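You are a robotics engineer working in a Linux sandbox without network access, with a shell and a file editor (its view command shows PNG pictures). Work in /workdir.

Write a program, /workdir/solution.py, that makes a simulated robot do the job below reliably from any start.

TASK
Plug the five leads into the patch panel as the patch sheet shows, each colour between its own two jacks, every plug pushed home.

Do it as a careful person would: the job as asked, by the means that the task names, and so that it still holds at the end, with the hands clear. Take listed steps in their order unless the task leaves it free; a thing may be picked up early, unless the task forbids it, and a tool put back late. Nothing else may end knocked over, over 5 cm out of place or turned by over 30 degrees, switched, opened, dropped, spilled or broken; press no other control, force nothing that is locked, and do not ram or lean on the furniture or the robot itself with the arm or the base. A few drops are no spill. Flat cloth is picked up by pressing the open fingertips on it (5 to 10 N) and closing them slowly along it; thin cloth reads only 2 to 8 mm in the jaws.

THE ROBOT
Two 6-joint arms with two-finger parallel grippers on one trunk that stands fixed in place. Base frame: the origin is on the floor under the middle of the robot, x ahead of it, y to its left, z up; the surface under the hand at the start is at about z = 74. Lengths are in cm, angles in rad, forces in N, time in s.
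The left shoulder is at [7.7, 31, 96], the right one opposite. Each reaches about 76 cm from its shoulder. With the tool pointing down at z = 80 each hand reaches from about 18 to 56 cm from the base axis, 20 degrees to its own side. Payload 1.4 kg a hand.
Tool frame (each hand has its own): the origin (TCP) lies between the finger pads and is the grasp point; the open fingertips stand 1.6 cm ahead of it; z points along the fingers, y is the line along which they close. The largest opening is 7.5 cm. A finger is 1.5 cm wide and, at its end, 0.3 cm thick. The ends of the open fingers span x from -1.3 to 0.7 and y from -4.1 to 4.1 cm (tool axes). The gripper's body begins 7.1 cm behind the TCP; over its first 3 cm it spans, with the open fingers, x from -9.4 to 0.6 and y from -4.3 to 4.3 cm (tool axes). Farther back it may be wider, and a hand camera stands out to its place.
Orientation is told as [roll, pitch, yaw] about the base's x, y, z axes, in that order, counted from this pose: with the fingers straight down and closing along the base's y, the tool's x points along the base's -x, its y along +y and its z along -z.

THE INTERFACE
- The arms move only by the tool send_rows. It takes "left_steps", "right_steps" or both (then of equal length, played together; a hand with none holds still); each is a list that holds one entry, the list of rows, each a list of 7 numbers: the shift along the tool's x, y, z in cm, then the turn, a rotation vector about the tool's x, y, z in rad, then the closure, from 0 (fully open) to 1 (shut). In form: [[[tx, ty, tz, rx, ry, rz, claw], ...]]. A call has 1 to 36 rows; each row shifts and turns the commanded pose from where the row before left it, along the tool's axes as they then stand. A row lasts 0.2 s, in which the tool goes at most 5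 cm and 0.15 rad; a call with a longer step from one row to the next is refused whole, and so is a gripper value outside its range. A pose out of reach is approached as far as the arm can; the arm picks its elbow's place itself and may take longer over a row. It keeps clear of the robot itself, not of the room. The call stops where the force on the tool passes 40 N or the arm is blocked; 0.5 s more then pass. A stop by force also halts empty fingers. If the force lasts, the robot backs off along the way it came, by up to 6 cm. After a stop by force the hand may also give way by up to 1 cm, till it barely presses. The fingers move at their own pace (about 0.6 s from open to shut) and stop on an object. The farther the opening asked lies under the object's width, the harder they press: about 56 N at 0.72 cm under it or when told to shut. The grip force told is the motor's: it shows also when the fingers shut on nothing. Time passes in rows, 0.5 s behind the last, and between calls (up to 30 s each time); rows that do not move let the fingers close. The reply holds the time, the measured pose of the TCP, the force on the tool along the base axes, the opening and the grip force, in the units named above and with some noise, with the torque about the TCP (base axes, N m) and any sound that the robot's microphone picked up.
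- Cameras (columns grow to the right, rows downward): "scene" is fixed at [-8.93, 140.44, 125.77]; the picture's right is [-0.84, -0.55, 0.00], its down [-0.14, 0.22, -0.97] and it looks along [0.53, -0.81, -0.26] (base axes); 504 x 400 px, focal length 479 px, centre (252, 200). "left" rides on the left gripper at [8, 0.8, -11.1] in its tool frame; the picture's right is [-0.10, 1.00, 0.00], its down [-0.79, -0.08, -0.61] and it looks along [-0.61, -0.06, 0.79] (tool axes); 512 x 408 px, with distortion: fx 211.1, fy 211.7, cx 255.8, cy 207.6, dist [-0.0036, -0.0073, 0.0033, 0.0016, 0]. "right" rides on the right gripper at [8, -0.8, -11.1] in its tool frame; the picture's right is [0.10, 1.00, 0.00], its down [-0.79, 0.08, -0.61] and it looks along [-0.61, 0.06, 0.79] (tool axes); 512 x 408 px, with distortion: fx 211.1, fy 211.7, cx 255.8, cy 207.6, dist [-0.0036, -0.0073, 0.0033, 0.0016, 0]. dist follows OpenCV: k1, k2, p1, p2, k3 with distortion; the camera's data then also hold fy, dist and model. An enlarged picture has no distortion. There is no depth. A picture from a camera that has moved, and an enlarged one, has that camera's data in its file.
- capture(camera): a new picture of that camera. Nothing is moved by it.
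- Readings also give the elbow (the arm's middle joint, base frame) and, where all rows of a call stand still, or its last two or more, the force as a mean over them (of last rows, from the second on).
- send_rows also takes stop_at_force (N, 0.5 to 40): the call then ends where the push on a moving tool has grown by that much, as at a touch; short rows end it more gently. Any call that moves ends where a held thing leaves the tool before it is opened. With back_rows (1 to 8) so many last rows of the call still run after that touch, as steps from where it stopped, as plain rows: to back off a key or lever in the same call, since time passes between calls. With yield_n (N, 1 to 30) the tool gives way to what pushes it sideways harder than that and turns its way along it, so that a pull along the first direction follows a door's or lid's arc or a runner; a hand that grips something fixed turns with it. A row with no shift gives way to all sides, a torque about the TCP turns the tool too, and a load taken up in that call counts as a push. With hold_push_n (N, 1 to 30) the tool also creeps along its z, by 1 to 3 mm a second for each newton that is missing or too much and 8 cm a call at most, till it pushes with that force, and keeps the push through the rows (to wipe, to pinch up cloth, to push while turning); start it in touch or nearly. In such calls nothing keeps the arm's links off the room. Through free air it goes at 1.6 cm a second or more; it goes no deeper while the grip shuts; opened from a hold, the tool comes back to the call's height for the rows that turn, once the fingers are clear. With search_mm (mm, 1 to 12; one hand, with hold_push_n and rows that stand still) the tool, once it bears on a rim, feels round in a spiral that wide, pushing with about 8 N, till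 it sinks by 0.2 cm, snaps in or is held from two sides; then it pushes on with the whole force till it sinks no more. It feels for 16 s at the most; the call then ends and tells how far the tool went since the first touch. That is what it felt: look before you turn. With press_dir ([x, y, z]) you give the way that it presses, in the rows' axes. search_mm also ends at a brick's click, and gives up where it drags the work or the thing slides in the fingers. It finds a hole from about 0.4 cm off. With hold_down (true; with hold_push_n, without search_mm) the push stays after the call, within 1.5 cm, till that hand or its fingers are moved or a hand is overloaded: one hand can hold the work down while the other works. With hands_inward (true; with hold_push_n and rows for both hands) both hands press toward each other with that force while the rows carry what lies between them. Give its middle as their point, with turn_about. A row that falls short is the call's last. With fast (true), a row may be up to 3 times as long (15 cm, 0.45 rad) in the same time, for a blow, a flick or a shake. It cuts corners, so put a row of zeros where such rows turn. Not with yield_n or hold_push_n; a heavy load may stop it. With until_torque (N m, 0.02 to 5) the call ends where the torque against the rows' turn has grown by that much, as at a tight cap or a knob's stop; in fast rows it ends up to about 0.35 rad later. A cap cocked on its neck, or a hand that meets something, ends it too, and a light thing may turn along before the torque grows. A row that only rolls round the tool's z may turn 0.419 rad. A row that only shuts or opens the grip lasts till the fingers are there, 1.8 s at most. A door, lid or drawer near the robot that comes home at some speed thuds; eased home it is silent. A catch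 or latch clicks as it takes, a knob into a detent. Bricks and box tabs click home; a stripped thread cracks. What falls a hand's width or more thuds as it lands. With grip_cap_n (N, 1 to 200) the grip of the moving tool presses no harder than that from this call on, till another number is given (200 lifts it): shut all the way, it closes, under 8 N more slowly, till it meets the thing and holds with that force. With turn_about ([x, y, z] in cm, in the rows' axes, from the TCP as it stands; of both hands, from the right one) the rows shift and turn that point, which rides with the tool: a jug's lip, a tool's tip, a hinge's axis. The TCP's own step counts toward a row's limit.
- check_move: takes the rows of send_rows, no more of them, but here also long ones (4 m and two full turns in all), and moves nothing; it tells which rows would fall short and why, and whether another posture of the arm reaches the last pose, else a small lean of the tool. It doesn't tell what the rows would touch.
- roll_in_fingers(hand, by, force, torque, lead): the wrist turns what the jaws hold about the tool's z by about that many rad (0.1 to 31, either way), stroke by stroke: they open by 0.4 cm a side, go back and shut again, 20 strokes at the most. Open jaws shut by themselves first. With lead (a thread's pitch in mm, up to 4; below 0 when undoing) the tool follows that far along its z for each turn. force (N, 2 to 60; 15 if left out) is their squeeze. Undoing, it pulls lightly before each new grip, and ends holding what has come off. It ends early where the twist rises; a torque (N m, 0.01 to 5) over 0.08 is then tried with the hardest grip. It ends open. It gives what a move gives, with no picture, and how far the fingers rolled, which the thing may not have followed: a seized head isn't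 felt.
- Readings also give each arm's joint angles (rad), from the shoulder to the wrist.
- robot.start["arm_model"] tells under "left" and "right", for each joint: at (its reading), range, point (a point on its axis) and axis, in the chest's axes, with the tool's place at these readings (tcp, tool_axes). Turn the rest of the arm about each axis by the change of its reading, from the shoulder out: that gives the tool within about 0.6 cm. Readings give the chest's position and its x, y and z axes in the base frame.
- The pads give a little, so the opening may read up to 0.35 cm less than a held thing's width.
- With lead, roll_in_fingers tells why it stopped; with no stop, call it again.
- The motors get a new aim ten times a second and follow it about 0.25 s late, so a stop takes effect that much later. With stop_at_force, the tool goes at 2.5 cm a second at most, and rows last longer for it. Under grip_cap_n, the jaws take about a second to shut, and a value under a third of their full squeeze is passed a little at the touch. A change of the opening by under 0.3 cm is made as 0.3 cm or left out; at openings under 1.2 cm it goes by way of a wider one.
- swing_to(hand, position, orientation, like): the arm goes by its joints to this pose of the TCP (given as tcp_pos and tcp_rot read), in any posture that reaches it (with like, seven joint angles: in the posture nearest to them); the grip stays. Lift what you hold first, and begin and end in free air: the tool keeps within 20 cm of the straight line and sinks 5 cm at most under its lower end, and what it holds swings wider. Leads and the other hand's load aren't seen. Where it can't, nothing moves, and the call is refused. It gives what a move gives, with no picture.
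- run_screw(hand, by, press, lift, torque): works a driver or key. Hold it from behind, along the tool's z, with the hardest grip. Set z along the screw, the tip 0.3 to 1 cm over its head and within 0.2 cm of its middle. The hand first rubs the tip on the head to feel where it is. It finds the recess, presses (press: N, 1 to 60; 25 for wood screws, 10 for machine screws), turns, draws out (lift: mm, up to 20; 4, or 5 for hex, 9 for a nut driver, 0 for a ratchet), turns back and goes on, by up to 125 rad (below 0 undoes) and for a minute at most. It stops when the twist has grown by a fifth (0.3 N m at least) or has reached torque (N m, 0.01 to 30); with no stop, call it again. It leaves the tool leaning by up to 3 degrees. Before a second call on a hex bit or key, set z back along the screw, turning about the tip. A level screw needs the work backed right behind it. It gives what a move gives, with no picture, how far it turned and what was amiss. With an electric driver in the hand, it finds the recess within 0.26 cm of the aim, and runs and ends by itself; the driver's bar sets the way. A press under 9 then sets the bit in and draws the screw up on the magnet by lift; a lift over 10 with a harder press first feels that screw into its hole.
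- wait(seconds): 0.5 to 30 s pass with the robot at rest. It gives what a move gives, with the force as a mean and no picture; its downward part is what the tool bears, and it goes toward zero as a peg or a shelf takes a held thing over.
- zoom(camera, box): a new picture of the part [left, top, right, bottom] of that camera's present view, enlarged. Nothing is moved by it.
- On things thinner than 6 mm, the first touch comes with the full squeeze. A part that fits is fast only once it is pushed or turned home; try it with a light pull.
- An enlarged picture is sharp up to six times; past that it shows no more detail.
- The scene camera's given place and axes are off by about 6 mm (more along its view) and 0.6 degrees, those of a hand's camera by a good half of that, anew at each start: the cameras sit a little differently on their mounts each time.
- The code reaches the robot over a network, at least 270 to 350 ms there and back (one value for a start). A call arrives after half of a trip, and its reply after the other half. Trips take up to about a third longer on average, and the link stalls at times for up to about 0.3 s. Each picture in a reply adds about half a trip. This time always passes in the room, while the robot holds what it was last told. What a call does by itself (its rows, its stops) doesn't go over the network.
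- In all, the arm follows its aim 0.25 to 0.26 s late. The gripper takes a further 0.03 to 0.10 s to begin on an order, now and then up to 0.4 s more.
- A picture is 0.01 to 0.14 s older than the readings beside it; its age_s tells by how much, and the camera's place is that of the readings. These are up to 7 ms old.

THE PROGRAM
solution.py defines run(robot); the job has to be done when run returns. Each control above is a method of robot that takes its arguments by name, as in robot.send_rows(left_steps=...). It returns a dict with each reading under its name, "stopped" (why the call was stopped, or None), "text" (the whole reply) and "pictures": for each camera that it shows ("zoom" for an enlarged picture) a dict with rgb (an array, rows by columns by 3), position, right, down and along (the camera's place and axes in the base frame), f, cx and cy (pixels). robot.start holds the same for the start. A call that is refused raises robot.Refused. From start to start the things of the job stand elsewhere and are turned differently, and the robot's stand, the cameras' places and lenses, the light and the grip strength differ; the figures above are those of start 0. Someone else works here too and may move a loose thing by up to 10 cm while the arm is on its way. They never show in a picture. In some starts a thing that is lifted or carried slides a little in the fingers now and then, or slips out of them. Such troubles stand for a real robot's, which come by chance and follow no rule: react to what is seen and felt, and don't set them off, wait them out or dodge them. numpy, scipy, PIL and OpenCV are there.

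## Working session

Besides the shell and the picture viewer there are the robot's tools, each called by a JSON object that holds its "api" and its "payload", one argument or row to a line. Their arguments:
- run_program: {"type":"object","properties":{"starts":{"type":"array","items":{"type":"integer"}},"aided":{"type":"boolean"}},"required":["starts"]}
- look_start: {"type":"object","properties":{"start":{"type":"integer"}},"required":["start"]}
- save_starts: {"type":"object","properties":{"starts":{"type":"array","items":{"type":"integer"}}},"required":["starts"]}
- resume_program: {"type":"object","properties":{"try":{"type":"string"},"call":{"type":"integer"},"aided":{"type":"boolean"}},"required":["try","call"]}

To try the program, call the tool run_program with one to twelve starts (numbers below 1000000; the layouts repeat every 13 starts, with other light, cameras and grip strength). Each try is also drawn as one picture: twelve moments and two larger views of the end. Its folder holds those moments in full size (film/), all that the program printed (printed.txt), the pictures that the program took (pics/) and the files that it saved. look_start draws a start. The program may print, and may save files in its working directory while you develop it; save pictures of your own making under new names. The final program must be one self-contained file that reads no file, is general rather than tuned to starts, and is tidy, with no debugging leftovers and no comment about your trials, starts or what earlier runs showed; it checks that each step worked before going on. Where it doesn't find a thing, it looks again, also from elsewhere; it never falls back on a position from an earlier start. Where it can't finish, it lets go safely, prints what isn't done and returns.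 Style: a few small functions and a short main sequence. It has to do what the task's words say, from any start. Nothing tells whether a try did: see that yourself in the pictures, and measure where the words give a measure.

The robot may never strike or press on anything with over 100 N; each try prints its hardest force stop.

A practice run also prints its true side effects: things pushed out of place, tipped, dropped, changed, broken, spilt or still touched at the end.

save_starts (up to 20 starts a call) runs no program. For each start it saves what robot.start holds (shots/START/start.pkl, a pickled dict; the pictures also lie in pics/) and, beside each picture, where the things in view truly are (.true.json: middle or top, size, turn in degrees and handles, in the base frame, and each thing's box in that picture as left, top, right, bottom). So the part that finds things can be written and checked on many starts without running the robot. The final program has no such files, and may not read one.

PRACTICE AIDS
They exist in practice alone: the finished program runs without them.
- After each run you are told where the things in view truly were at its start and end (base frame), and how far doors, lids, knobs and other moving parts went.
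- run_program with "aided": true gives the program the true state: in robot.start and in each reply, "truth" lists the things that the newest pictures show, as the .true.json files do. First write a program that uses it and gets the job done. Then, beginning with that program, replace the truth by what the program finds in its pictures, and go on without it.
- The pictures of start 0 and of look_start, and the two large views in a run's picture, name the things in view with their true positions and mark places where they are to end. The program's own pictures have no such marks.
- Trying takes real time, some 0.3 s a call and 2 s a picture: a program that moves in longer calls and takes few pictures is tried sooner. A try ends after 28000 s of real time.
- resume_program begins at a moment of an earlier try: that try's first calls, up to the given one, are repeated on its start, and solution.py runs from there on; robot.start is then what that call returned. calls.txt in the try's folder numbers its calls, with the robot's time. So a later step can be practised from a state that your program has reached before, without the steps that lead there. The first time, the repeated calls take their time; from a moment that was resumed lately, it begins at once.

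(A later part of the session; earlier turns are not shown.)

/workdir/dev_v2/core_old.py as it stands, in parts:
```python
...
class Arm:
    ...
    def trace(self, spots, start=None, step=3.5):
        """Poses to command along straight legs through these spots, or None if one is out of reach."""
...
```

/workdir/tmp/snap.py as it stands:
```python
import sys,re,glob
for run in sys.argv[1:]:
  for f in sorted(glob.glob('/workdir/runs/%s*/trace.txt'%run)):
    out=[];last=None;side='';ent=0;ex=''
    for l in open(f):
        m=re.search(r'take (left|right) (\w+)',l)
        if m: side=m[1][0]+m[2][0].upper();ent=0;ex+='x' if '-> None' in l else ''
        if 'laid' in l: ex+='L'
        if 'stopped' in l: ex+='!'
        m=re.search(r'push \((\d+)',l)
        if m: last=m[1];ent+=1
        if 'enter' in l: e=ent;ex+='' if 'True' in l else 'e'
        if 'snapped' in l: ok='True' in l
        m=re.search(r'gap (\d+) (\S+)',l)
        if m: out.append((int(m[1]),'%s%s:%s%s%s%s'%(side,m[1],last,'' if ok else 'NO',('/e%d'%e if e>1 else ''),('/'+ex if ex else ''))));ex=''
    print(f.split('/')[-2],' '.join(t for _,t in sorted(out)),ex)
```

```bash
cd /workdir && python3 tmp/snap.py 016; grep -h final runs/016*/trace.txt | awk '{printf "%s:%s ", $3,$4}'
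```

```text
016_start2 lY0:18 lR1:18 rW2:14 lG3:14/e2 lB5:14 lG6:18/e2 lY7:18/e2/L rR8:14 rW9:14 lB10:14/e2 
016_start3 lY0:14/e7/e lR1:14/e2 rW2:14 lG3:14 lB5:14 lG6:14/e2 rY7:14/e2 rR8:14/e4 lW9:18 lB10:14 
016_start5 lY0:10/e2 lR1:14 rW2:14 lG3:18 lB5:14 lG6:14 rY7:18/e6/e rR8:18/e2 rW9:14/e2 lB10:14/e2 
016_start6 lY0:21/e2 lR1:10/e2 lW2:14/e2 lG3:14/e2 lB5:14/e2 lG6:10/e2 lY7:10/e2/L rR8:14 rW9:18 lB10:14 
5:-0.00 10:0.02 9:0.01 3:-0.04 8:-0.02 2:0.07 7:-0.04 1:-0.04 6:-0.03 0:-0.09 5:-0.03 10:0.01 9:0.17 3:-0.03 8:-0.01 2:0.15 7:0.02 1:0.04 6:-0.01 0:0.02 5:-0.01 10:-0.02 9:0.12 3:-0.11 8:-0.03 2:0.01 7:-0.02 1:-0.05 6:-0.03 0:0.01 5:-0.06 10:-0.01 9:0.10 3:-0.05 8:-0.01 2:0.03 7:-0.03 1:-0.05 6:-0.05 0:0.01 
```

```bash
cd /workdir; rm -rf dev_v2; cp -r dev dev_v2
python3 - <<'E'
import re,glob
for f in sorted(glob.glob('/workdir/runs/016*/trace.txt')):
    L=open(f).read().split('\n');blk=[]
    for l in L:
        if ' take ' in l and 'fit' not in l: side=l.split()[2][0]+l.split()[3][0]
        if 'carry' in l: blk=[];y=l.split('T[')[1].split()[:3]
        if 'push' in l and '!' not in l: blk.append(re.search(r'(True|False) (\[.*?\])',l)[2])
        if 'ring' in l: ring=re.search(r'#\d+ \[.*',l)[0]
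        if 'steps' in l: st=l.split('steps')[1].split('|')
        if ' enter ' in l:
            if len(blk)>2 or f[-11]=='3': print(f[-11],side,y[1:],ring,'|',' '.join(s.strip() for s in st[-6:]),'||',' '.join(blk[:4]))
            blk=[]
E
```

```text
Traceback (most recent call last):
  File "<stdin>", line 8, in <module>
TypeError: 'NoneType' object is not subscriptable
```

```bash
cd /workdir && wc -l dev/*.py && cat dev/core.py
```

```text
  466 dev/act.py
   56 dev/base.py
   20 dev/cal.py
  309 dev/core.py
  300 dev/core_old.py
   82 dev/dbg.py
   20 dev/e2.py
   21 dev/e3.py
   55 dev/e4.py
   31 dev/e5.py
   59 dev/e6.py
   64 dev/e7.py
   74 dev/e8.py
  177 dev/see.py
  143 dev/see_old.py
   36 dev/vis.py
   38 dev/x1.py
 1951 total
from functools import lru_cache
from itertools import product

import cv2
import numpy as np
from scipy.optimize import least_squares
from scipy.spatial.transform import Rotation

HANDS = ("left", "right")
TABLE = 74.0
UP = np.array([0.0, 0.0, 1.0])
JOINTS = [0, 1, 3, 4, 5, 6]
STIFFNESS = np.array([8000, 8000, 8000, 1000, 1000, 1000])
LEAST_ELBOW = 0.42
GRIP = np.array([0.1, 0.0, 1.0])
JACKS = np.array([[0, 19.25 - 7 * i, 7.0] for i in range(6)] + [[0, 15.75 - 7 * i, 3.6] for i in range(6)])
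FINGERTIP = np.array([0.55, 0.0, 1.55])
OPEN_TIPS = FINGERTIP + [[0, -3.9, 0], [0, 3.9, 0]]


def turn(vector):
    return cv2.Rodrigues(np.array(vector, float))[0]


def turn_of(matrix):
    return Rotation.from_matrix(matrix).as_rotvec()


def frame(origin, axes=np.eye(3)):
    pose = np.eye(4)
    pose[:3, :3], pose[:3, 3] = axes, origin
    return pose


def apply(pose, points):
    return np.asarray(points, float) @ pose[:3, :3].T + pose[:3, 3]


def wrap(angle):
    return (angle + np.pi) % (2 * np.pi) - np.pi


def heading(yaw):
    return np.array([np.cos(yaw), np.sin(yaw), 0.0])


def tool_axes(roll, pitch, yaw):
    return Rotation.from_euler("xyz", [roll, pitch, yaw]).as_matrix() @ np.diag([-1.0, 1.0, -1.0])


def tool_pose(spot):
    """A spot is [x, y, z, roll, pitch, yaw] of the TCP."""
    return frame(spot[:3], tool_axes(*spot[3:]))


def spot_of(pose):
    return np.r_[pose[:3, 3], Rotation.from_matrix(pose[:3, :3] @ np.diag([-1.0, 1.0, -1.0])).as_euler("xyz")]


def camera_pose(picture):
    axes = np.array([picture["right"], picture["down"], picture["along"]]).T
    return frame(picture["position"], Rotation.from_matrix(axes).as_matrix())


class View:
    """An undistorted picture with the pose of its camera."""

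    def __init__(self, picture, arm):
        self.rgb, self.arm, self.joints = picture["rgb"], arm, arm.joints
        self.f, self.centre = picture["f"], np.array([picture["cx"], picture["cy"]]) - 0.5
        self.read_tool = camera_pose(picture) @ np.linalg.inv(arm.mount)
        self.slack = np.linalg.inv(arm.forward(self.joints)[0]) @ self.read_tool
        self.place(arm.error)

    def place(self, error):
        self.tool = frame(error[12:]) @ self.arm.forward(self.joints + error[:6])[0] @ self.slack
        self.pose = self.tool @ self.arm.mount @ frame(error[6:9], turn(error[9:12]))

    def project(self, points):
        local = (np.asarray(points, float) - self.pose[:3, 3]) @ self.pose[:3, :3]
        return self.f * local[..., :2] / np.maximum(local[..., 2:], 1e-2) + self.centre

    def sample(self, points, image=None):
        uv = np.clip(self.project(points), -9, 9999).astype(np.float32)
        return cv2.remap(self.rgb if image is None else image, uv[..., 0], uv[..., 1], cv2.INTER_LINEAR)


class Arm:
    """One arm: its kinematics, the errors of its joints and camera, and its moves in true coordinates."""

    def __init__(self, robot, side):
        self.robot, self.side, self.sign = robot, side, 1 if side == "left" else -1
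        model = robot.start["arm_model"][side]
        chest = frame(robot.start["chest position"], np.array(robot.start["chest axes"]).T)
        self.zero, self.limits = np.array(model["at"])[JOINTS], np.array(model["range"])[JOINTS] + [0.06, -0.06]
        self.limits[2, 0] = LEAST_ELBOW
        self.points = apply(chest, np.array(model["point"])[JOINTS])
        self.axes = np.array(model["axis"])[JOINTS] @ chest[:3, :3].T
        self.axes /= np.linalg.norm(self.axes, axis=1)[:, None]
        self.home = chest @ frame(model["tcp"], Rotation.from_matrix(np.array(model["tool_axes"]).T).as_matrix())
        self.error, self.opening, self.heard, self.grey = np.zeros(15), 7.5, "", np.ones(3)
        self.note(robot.start)
        self.command = self.read
        self.mount = np.linalg.inv(self.read) @ camera_pose(robot.start["pictures"][side])
        self.lens = robot.start["pictures"][side]

    def note(self, reply):
        self.reply = reply
        self.read = tool_pose(np.r_[reply[self.side + "_tcp_pos"], reply[self.side + "_tcp_rot"]])
        self.joints = np.array(reply[self.side + "_joint angles"])[JOINTS]
        self.width = reply[self.side + "_gripper_width"]
        self.heard += str(reply.get("heard", ""))

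    def forward(self, joints):
        pose, axes, points = np.eye(4), [], []
        for axis, point, angle in zip(self.axes, self.points, joints - self.zero):
            axes.append(pose[:3, :3] @ axis)
            points.append(pose[:3, :3] @ point + pose[:3, 3])
            step = turn(axis * angle)
            pose = pose @ frame(point - step @ point, step)
        return pose @ self.home, np.array(axes), np.array(points)

    def solve(self, pose, joints=None):
        """The joint readings that bring the true tool nearest to this pose, and whether it gets there."""
        if joints is None:
            bearing = np.arctan2(*(pose[:3, 3] - self.points[0])[1::-1])
            joints = np.array([-self.sign * bearing, 0.4, 1.7, 0.4, 1.57, self.sign * wrap(spot_of(pose)[5] - bearing)])
        for _ in range(25):
            joints = np.clip(joints, self.limits[:, 0], self.limits[:, 1])
            now, axes, points = self.forward(joints + self.error[:6])
            miss = np.r_[pose[:3, 3] - self.error[12:] - now[:3, 3], 12 * cv2.Rodrigues(pose[:3, :3] @ now[:3, :3].T)[0].ravel()]
            if np.linalg.norm(miss) < 0.01:
                return joints, True
            jacobian = np.vstack([np.cross(axes, now[:3, 3] - points).T, 12 * axes.T])
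            pull = jacobian.T @ miss
            jacobian[:, np.where(pull > 0, joints >= self.limits[:, 1], joints <= self.limits[:, 0])] = 0
            step = np.linalg.solve(jacobian.T @ jacobian + 0.5 * np.eye(6), jacobian.T @ miss)
            joints = joints + step / max(1, np.abs(step).max() / 0.4)
        return np.clip(joints, self.limits[:, 0], self.limits[:, 1]), False

    def pose(self):
        slack = np.linalg.inv(self.forward(self.joints)[0]) @ self.read
        return frame(self.error[12:]) @ self.forward(self.joints + self.error[:6])[0] @ slack

    def rows(self, poses):
        rows, last = [], self.command
        for pose in poses:
            step = np.linalg.inv(last) @ pose
            spin = turn_of(step[:3, :3])
            count = int(max(np.linalg.norm(step[:3, 3]) / 4.9, np.linalg.norm(spin) / 0.145)) + 1
            for i in range(count):
                shift = turn(-spin * i / count) @ step[:3, 3] / count
                rows.append([float(v) for v in (*shift, *spin / count, 1 - self.opening / 7.5)])
            last = pose
        return rows

    def send(self, poses, **options):
        """Command these poses; False if the arm was stopped or fell short."""
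        rows = self.rows(poses)
        for first in range(0, len(rows), 36):
            self.note(self.robot.send_rows(**{self.side + "_steps": [rows[first:first + 36]]}, **options))
            if self.reply["stopped"] or "out of reach" in self.reply["text"] or "now the measured" in self.reply["text"]:
                self.command = self.read
                return False
        self.command = poses[-1]
        return True

    def move(self, *goals, step=3.5):
        """Go along straight legs through these poses, or as near to them as the arm can."""
        drift = np.linalg.inv(self.read) @ self.command
        if np.linalg.norm(drift[:3, 3]) > 1.2 or np.linalg.norm(turn_of(drift[:3, :3])) > 0.04:
            self.command = self.read
        here, joints, poses = spot_of(self.pose()), self.joints, []
        for goal in goals:
            leg = spot_of(goal) - here
            count = int(max(np.linalg.norm(leg[:3]) / step, np.linalg.norm(leg[3:]) / 0.11)) + 1
            for share in [*np.arange(1, count) / count, 1, 1]:
                joints = self.solve(tool_pose(here + leg * share), joints)[0]
                poses.append(self.forward(joints)[0])
            here = here + leg
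        if self.send(poses):
            return True
        gaps = [np.linalg.norm(goal[:3, 3] - self.pose()[:3, 3]) for goal in goals[:-1]] + [7]
        passed = int(np.argmin(gaps)) + 1
        return not self.reply["stopped"] and passed < len(goals) and self.move(*goals[passed:], step=step)

    def step_to(self, pose):
        """A short move that also works off what friction has left."""
        return self.send([self.command @ np.linalg.inv(self.pose()) @ pose] * 2)

    def leaning(self, pose, force):
        """The pose to command so that the soft joints hold the tool at pose while it pushes with force."""
        joints = self.solve(pose, self.joints)[0]
        now, axes, points = self.forward(joints)
        return self.forward(joints + np.cross(axes, apply(now, GRIP) - points) @ force / STIFFNESS)[0]

    def grip(self, opening):
        self.opening = opening
        self.send([self.command] * 2)

    def look(self, points=None, margin=0):
        """A picture of the whole view, or enlarged round these points."""
        height, width = self.lens["rgb"].shape[:2]
        box = [0, 0, width, height]
        if points is not None:
            pose = self.pose() @ self.mount @ frame(self.error[6:9], turn(self.error[9:12]))
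            local = apply(np.linalg.inv(pose), np.atleast_2d(points))
            uv = self.lens["f"] * local[:, :2] / np.maximum(local[:, 2:], 1) + [self.lens["cx"], self.lens["cy"]]
            half = np.clip((np.ptp(uv, axis=0) / 2 + margin) / [width, height], 1 / 12, 0.5).max() * np.array([width, height])
            middle = np.clip((uv.min(0) + uv.max(0)) / 2, half, [width, height] - half)
            box = [*middle - half, *middle + half]
        reply = self.robot.zoom(camera=self.side, box=[int(round(v)) for v in box])
        return View(reply["pictures"]["zoom"], self)


def peaks(score, radius, least):
    """Local maxima as (column, row, score), finer than a pixel."""
    found = []
    tops = (score == cv2.dilate(score, np.ones((2 * radius + 1,) * 2))) & (score > least)
    for y, x in zip(*np.nonzero(tops[1:-1, 1:-1])):
        row, column = score[y + 1, x:x + 3], score[y:y + 3, x + 1]
        shift = [(v[2] - v[0]) / (2 * (2 * v[1] - v[0] - v[2]) + 1e-9) for v in (row, column)]
        found.append([x + 1 + shift[0], y + 1 + shift[1], row[1]])
    return np.array(found).reshape(-1, 3)


def upright_grid(plane, ys, zs):
    """Points on the plane x = 0 of this frame, in rows of equal z."""
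    return apply(plane, np.stack(np.broadcast_arrays(0.0, ys[None], zs[:, None]), -1))


def round_marks(view, plane, image, radii, least, cell=0.1):
    """Places (y, z) on an upright plane where the image shows a light ring between these radii."""
    ys, zs = np.arange(-34, 34, cell), np.arange(-9, 19, cell)
    flat = view.sample(upright_grid(plane, ys, zs), image).astype(np.float32)
    half = round(1.4 * radii[1] / cell)
    radius = np.hypot(*np.mgrid[-half:half + 1, -half:half + 1]) * cell
    ring = cv2.GaussianBlur(((radius >= radii[0]) & (radius < radii[1])).astype(np.float32), (0, 0), 0.12 / cell)
    found = peaks(cv2.matchTemplate(flat, ring, cv2.TM_CCOEFF_NORMED), half // 2, least)
    return (found[:, :2] + half) * cell + [ys[0], zs[0]]


def match_pattern(pattern, places, scales=(0.75, 1.3), shift=99.0):
    """Pairs (pattern index, place index) of the best fit of the jacks' pattern among these places."""
    best, best_score = [], 0
    model, seen = pattern @ [1, 1j], places @ [1, 1j]
    full = np.c_[pattern, np.ones(len(pattern))]
    for a, b in np.ndindex(len(seen), len(seen)):
        ratio = (seen[a] - seen[b]) / (model[0] - model[1])
        if not scales[0] < abs(ratio) < scales[1] or abs(np.angle(ratio)) > 0.25:
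            continue
        for i in range(len(model)):
            guess = seen[a] + ratio * (model - model[i])
            for gate in (1.2, 1.0, 0.8):
                gaps = np.abs(guess[:, None] - seen)
                hit = np.flatnonzero(gaps.min(1) < gate * abs(ratio))
                if np.linalg.matrix_rank(full[hit]) == 3 and len(hit) > 3:
                    guess = full @ np.linalg.lstsq(full[hit], seen[gaps[hit].argmin(1)], rcond=None)[0]
            moved = abs((guess - model)[hit].mean()) if len(hit) else np.inf
            score = len(hit) - 0.01 * moved
            if moved < shift and score > best_score:
                best, best_score = list(zip(hit, gaps[hit].argmin(1))), score
    return best


def sight_jacks(view, panel, shift):
    """The jacks seen in a picture, as indices and pixels."""
    places = round_marks(view, panel, view.rgb[..., 2].copy(), (0.35, 1.0), 0.75)
    pairs = np.array(match_pattern(JACKS[:, 1:], places, shift=shift), int).reshape(-1, 2)
    return pairs[:, 0], view.project(apply(panel, np.insert(places[pairs[:, 1]], 0, 0, axis=1)))


def panel_frame(x, y, yaw):
    return frame([x, y, TABLE], turn(UP * yaw))


def sight_fingertips(view):
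    """The pixels of the two open fingertips, dark against the table, or None."""
    value, pixels = cv2.GaussianBlur(view.rgb.max(2), (0, 0), 1).astype(float), []
    reach = int(0.075 * view.f)
    for u, v in view.project(apply(view.tool, OPEN_TIPS)).astype(int):
        left, top = max(u - reach, 0), max(v - reach, 0)
        patch = value[top:v + 2 * reach, left:u + reach]
        dark, light = np.percentile(patch, 8), np.percentile(patch[:reach], 25)
        _, labels = cv2.connectedComponents((patch < dark + 0.45 * (light - dark)).astype(np.uint8))
        rows, columns = np.nonzero(labels == np.bincount(labels[-1], labels[-1] > 0).argmax())
        if light < 1.4 * dark or rows.min() < 2:
            return None
        pixels.append([left + columns[rows < rows.min() + 0.006 * view.f].mean(), top + rows.min() - 0.5])
    return np.array(pixels)


def calibrate(arms, sightings, panel):
    """Fit both arms' errors and the panel's pose to sightings of the jacks and of the fingertips."""
    spread = np.tile(np.r_[0.03, 0.02, 0.015, 0.04, 0.04, 0.04, [0.35] * 3, [0.006] * 3, [0.5] * 3], 2)

    def misses(values):
        jacks, out = apply(panel_frame(*values[30:]), JACKS), [values[:30] / spread]
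        for view, indices, pixels in sightings:
            view.place(values[:15] if view.arm is arms[0] else values[15:30])
            points = apply(view.tool, OPEN_TIPS) if indices is None else jacks[indices]
            out.append((view.project(points) - pixels).ravel() / view.f / 0.002)
            out.append((view.tool[:3, 3] - view.read_tool[:3, 3]) / 1.2)
        return np.concatenate(out)

    first = np.r_[arms[0].error, arms[1].error, panel[:2, 3], np.arctan2(panel[1, 0], panel[0, 0])]
    fit = least_squares(misses, first, loss="soft_l1", x_scale=np.r_[spread, 1, 1, 0.03], max_nfev=25)
    arms[0].error, arms[1].error = fit.x[:15], fit.x[15:30]
    return panel_frame(*fit.x[30:])
```

```bash
cd /workdir && cat dev/see.py
```

```text
HUES = {"red": (0, 18), "yellow": (58, 23), "green": (135, 30), "blue": (215, 32)}
COLOURS = [*HUES, "white"]
RADIUS, HALF_BODY, COLLAR, SHAFT = 0.75, 1.6, 2.0, 3.0
CELL = 0.2


def likeness(rgb, grey, colour):
    """How much each pixel looks like a lead of this colour; a lead stands out by about 0.3."""
    balanced = (rgb / (grey / grey.mean())).astype(np.float32) + 4
    if colour == "white":
        return np.log(balanced.min(-1))
    hue, saturation, value = np.moveaxis(cv2.cvtColor(balanced, cv2.COLOR_RGB2HSV), -1, 0)
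    off = np.abs((hue - HUES[colour][0] + 180) % 360 - 180) / HUES[colour][1]
    vivid = np.clip(np.minimum(saturation, 2 * saturation - 0.3), 0, 0.6)
    return vivid * np.clip(1.8 - off, 0, 1) * np.clip(value / 40, 0, 1)


def wiring_in(view, plane, least):
    """Each colour's two jacks as the sheet's diagram shows them, or None."""
    places = round_marks(view, plane, view.rgb.max(2), (0, 0.8), least)
    pairs = dict(match_pattern(JACKS[:, 1:] * [0.87, 0.68], places))
    if len(pairs) < len(JACKS):
        return None
    dots = apply(plane, [[np.r_[0, places[pairs[jack]]] for jack in range(len(JACKS))]])
    rgb = view.sample(dots, cv2.blur(view.rgb, (3, 3)))
    wiring = {c: list(np.flatnonzero(likeness(rgb, view.arm.grey, c)[0] > 0.3)) for c in HUES}
    plain = [jack for jack in np.argsort(-likeness(rgb, view.arm.grey, "white")[0]) if jack not in sum(wiring.values(), [])]
    wiring["white"] = plain[:2]
    return wiring if all(len(jacks) == 2 for jacks in wiring.values()) else None


def ring_shift(view, jack, hole):
    """How far a jack's ring lies from this frame, along its face, judged by the half that faces up."""
    angles = np.linspace(-1.5, 1.5, 21)
    rays = np.stack([0 * angles, np.sin(angles), np.cos(angles)], -1)
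    steps = np.arange(-0.8, 0.81, 0.04)
    shifts = upright_grid(np.eye(4), steps, steps).reshape(-1, 3)
    image = np.log(cv2.GaussianBlur(view.rgb.min(2), (0, 0), 1).astype(np.float32) + 10)
    score = 0
    for light, dark in [(0.92, 1.08)] + [(0.5, 0.3)] * hole:
        inner, outer = (view.sample(apply(jack, shifts[:, None] + r * rays), image) for r in (light, dark))
        score = score + np.tanh((inner - outer) / 0.5).mean(1) / (1 + hole)
    best = score > score.max() - 0.04
    return shifts[best].mean(0) if score.max() > 0.45 else np.zeros(3), score.max()


def plug_frame(x, y, z, yaw, rise=0.0):
    """A plug's frame lies in the middle of its body, with x toward the tip."""
    return frame([x, y, z], turn(UP * yaw) @ turn([0, -rise, 0]))


def yaw_of(pose):
    return np.arctan2(pose[1, 0], pose[0, 0])


def unit(vectors):
    return vectors / np.linalg.norm(vectors, axis=-1, keepdims=True)


def outline(plugs, eye, band, flanks):
    """Pairs of points just inside and just outside these plugs' coloured part as seen from eye."""
    yaw, rise = plugs[:, 3], plugs[:, 4]
    axis = np.stack([np.cos(yaw) * np.cos(rise), np.sin(yaw) * np.cos(rise), np.sin(rise)], -1)
    sight = eye - plugs[:, :3]
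    ahead = (sight * axis).sum(1, keepdims=True)
    near = unit(sight - ahead * axis)
    side, onward = np.cross(axis, near), unit(np.cross(np.cross(sight, axis), sight))
    rim = RADIUS / np.linalg.norm(sight - ahead * axis, axis=1, keepdims=True)
    rear = np.where(ahead < -HALF_BODY, -near, near)
    edges, ends = [], []
    for s in (-1, 1):
        for a in (0.12, 0.4, 0.7, 1.0):
            edges.append((HALF_BODY * axis + RADIUS * (np.cos(a) * near + s * np.sin(a) * side), onward + 0.5 * s * np.sin(a) * side))
        for a in (0.85, 1.0, 1.15) if flanks else (0.55, 0.8, 1.05, 1.3):
            edges.append(((0.04 - HALF_BODY) * axis + 0.69 * (np.cos(a) * rear + s * np.sin(a) * side), 0.7 * s * side - onward))
        if flanks:
            for t, r in [(t, RADIUS - 0.01) for t in np.linspace(-1.3, 1.4, 7)] + [(-2.2, 0.37), (-2.6, 0.32)]:
                edges.append((t * axis + r * (s * np.sqrt(np.maximum(1 - rim ** 2, 0)) * side + rim * near), s * side))
            ends += [(-2.1 * axis + s * 0.15 * side, t * axis + s * 0.17 * side) for t in (3.2, 4.0)]
    pairs = [(point - band * unit(outward), point + band * unit(outward)) for point, outward in edges] + ends
    return plugs[:, None, :3] + np.moveaxis(np.array(pairs), 0, 2)


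@lru_cache(maxsize=4)
def lead_image(view, colour):
    """The picture's likeness to this colour, left blank where other leads are."""
    others = np.max([likeness(view.rgb, view.arm.grey, other) for other in HUES if other != colour], 0)
    image = cv2.GaussianBlur(likeness(view.rgb, view.arm.grey, colour), (0, 0), 0.7)
    return np.where(cv2.blur(others, (3, 3)) > 0.33, np.nan, image)


def outline_match(view, colour, guess, steps, band, flanks=True):
    """How well (up to 1) the plugs that lie these steps (x, y, z, yaw, rise) from guess suit the picture."""
    pairs = apply(guess, outline(steps, apply(np.linalg.inv(guess), view.pose[:3, 3]), band, flanks))
    inner, outer = (view.sample(points, lead_image(view, colour)) for points in pairs)
    contrast = np.tanh((inner - outer) / 0.2)
    return np.nansum(contrast, 1) / (contrast.shape[1] - 0.6 * np.isnan(contrast).sum(1))


def fit_plug(view, colour, guess, spread, flanks=True):
    """The plug near guess that best suits the picture, and how well; spread is the doubt of each step."""
    pixel = np.linalg.norm(view.pose[:3, 3] - guess[:3, 3]) / view.f
    random, mean, cover = np.random.default_rng(0), np.zeros(5), np.eye(5)
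    for band in np.geomspace(0.4 if flanks else 0.15, max(0.03, 1.2 * pixel), 14):
        steps = random.multivariate_normal(mean, cover, 600)
        cost = (0.004 if flanks else 0.02) * (steps ** 2).sum(1) - outline_match(view, colour, guess, steps * spread, band, flanks)
        best = steps[np.argsort(cost)[:50]]
        mean, cover = best.mean(0), 0.4 * cover + 1.1 * np.cov(best.T)
    quality = outline_match(view, colour, guess, mean[None] * spread, max(0.12, 1.6 * pixel), flanks)[0]
    return guess @ plug_frame(*mean * spread), quality


def in_sight(view, points, panel, boxes):
    """Which points of the table the picture shows from well above, with none of the boxes in the way."""
    eye, uv, inverse = view.pose[:3, 3], view.project(points), np.linalg.inv(panel)
    seen = (uv > 1).all(-1) & (uv < np.array(view.rgb.shape[1::-1]) - 2).all(-1)
    seen &= eye[2] - points[..., 2] > 0.45 * np.linalg.norm(points - eye, axis=-1)
    start, sight = apply(inverse, eye), (points - eye) @ inverse[:3, :3].T + 1e-9
    for low, high in boxes:
        a, b = (low - start) / sight, (high - start) / sight
        seen &= np.minimum(a, b).max(-1) > np.minimum(np.maximum(a, b).min(-1), 1)
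    return seen


def top_view(view, grid, colour):
    """A map over grid of how surely a lead of this colour lies there (0 to 1)."""
    image = likeness(view.sample(grid), view.arm.grey, colour)
    if colour == "white":
        ground = cv2.morphologyEx(cv2.GaussianBlur(image, (0, 0), 1), cv2.MORPH_CLOSE, np.ones((5, 5)))
        ground = cv2.morphologyEx(ground, cv2.MORPH_OPEN, cv2.getStructuringElement(cv2.MORPH_ELLIPSE, (19, 19)))
        return np.clip((image - ground - 0.06) / 0.14, 0, 1)
    return np.clip((image - 0.15) / 0.17, 0, 1)


def plug_stencil(yaw):
    """Weights that respond to a plug's coloured part lying at this yaw, on the map."""
    y, x = np.mgrid[-22:23, -22:23] * CELL
    along, across = x * np.cos(yaw) + y * np.sin(yaw), np.abs(y * np.cos(yaw) - x * np.sin(yaw))
    parts = [(1.0, (np.abs(along) < 1.5) & (across < 0.7)), (0.3, (along < -1.9) & (along > -3.6) & (across < 0.25)),
             (-0.6, (np.abs(along) < 2.2) & (across > 1.2) & (across < 1.7)), (-0.4, (along > 2.3) & (along < 4) & (across < 0.8))]
    return sum(weight * part / part.sum() for weight, part in parts).astype(np.float32)


def fit_either_way(view, colour, guess):
    fits = [fit_plug(view, colour, guess @ plug_frame(0, 0, 0, flip), [0.6, 0.3, 0.05, 0.2, 0.04]) for flip in (0, np.pi)]
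    return max(fits, key=lambda fit: fit[1])


def fit_closely(view, colour, guess):
    """Fit a plug from close by: at the height of guess unless it clearly lies higher."""
    flat, free = (fit_plug(view, colour, guess, [0.6, 0.5, height, 0.12, 0.04]) for height in (0.01, 0.4))
    return free if free[1] > flat[1] + 0.05 and free[0][2, 3] > guess[2, 3] + 0.3 else flat


def gap_in(view, colour, seat):
    """How far a plug stands out from its seat: infinite for an empty jack, None if the picture is unclear."""
    ring = seat @ frame([COLLAR, 0, 0])
    steps = np.array([[-gap, y, 0, 0, 0] for gap in np.arange(-0.25, 2.7, 0.05) for y in np.arange(-0.2, 0.21, 0.05)])
    match = outline_match(view, colour, seat @ frame(ring_shift(view, ring, hole=False)[0]), steps, 0.1)
    if match.max() > 0.55:
        return -steps[match > match.max() - 0.02, 0].mean()
    return np.inf if ring_shift(view, ring, hole=True)[1] > 0.75 else None


def spot_plugs(view, colour, panel, boxes):
    """What may be plugs of this colour lying on the table in a wide picture, the likeliest first."""
    xs, ys = np.arange(14, 70, CELL), panel[1, 3] + np.arange(-62, 62, CELL)
    grid = np.stack(np.broadcast_arrays(xs[None], ys[:, None], TABLE + RADIUS), -1)
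    image = (top_view(view, grid, colour) * in_sight(view, grid, panel, boxes)).astype(np.float32)
    yaws = np.linspace(-np.pi, np.pi, 24, endpoint=False)
    scores = np.array([cv2.filter2D(image, -1, plug_stencil(yaw), borderType=cv2.BORDER_CONSTANT) for yaw in yaws])
    tops = sorted(peaks(scores.max(0), 4, 0.5), key=lambda peak: -peak[2])[:12]
    cells = [(round(row), round(column)) for column, row, _ in tops]
    fits = [fit_either_way(view, colour, plug_frame(*grid[cell], yaws[scores[(..., *cell)].argmax()])) for cell in cells]
    return [plug for plug, quality in sorted(fits, key=lambda fit: -fit[1]) if quality > 0.58]
```

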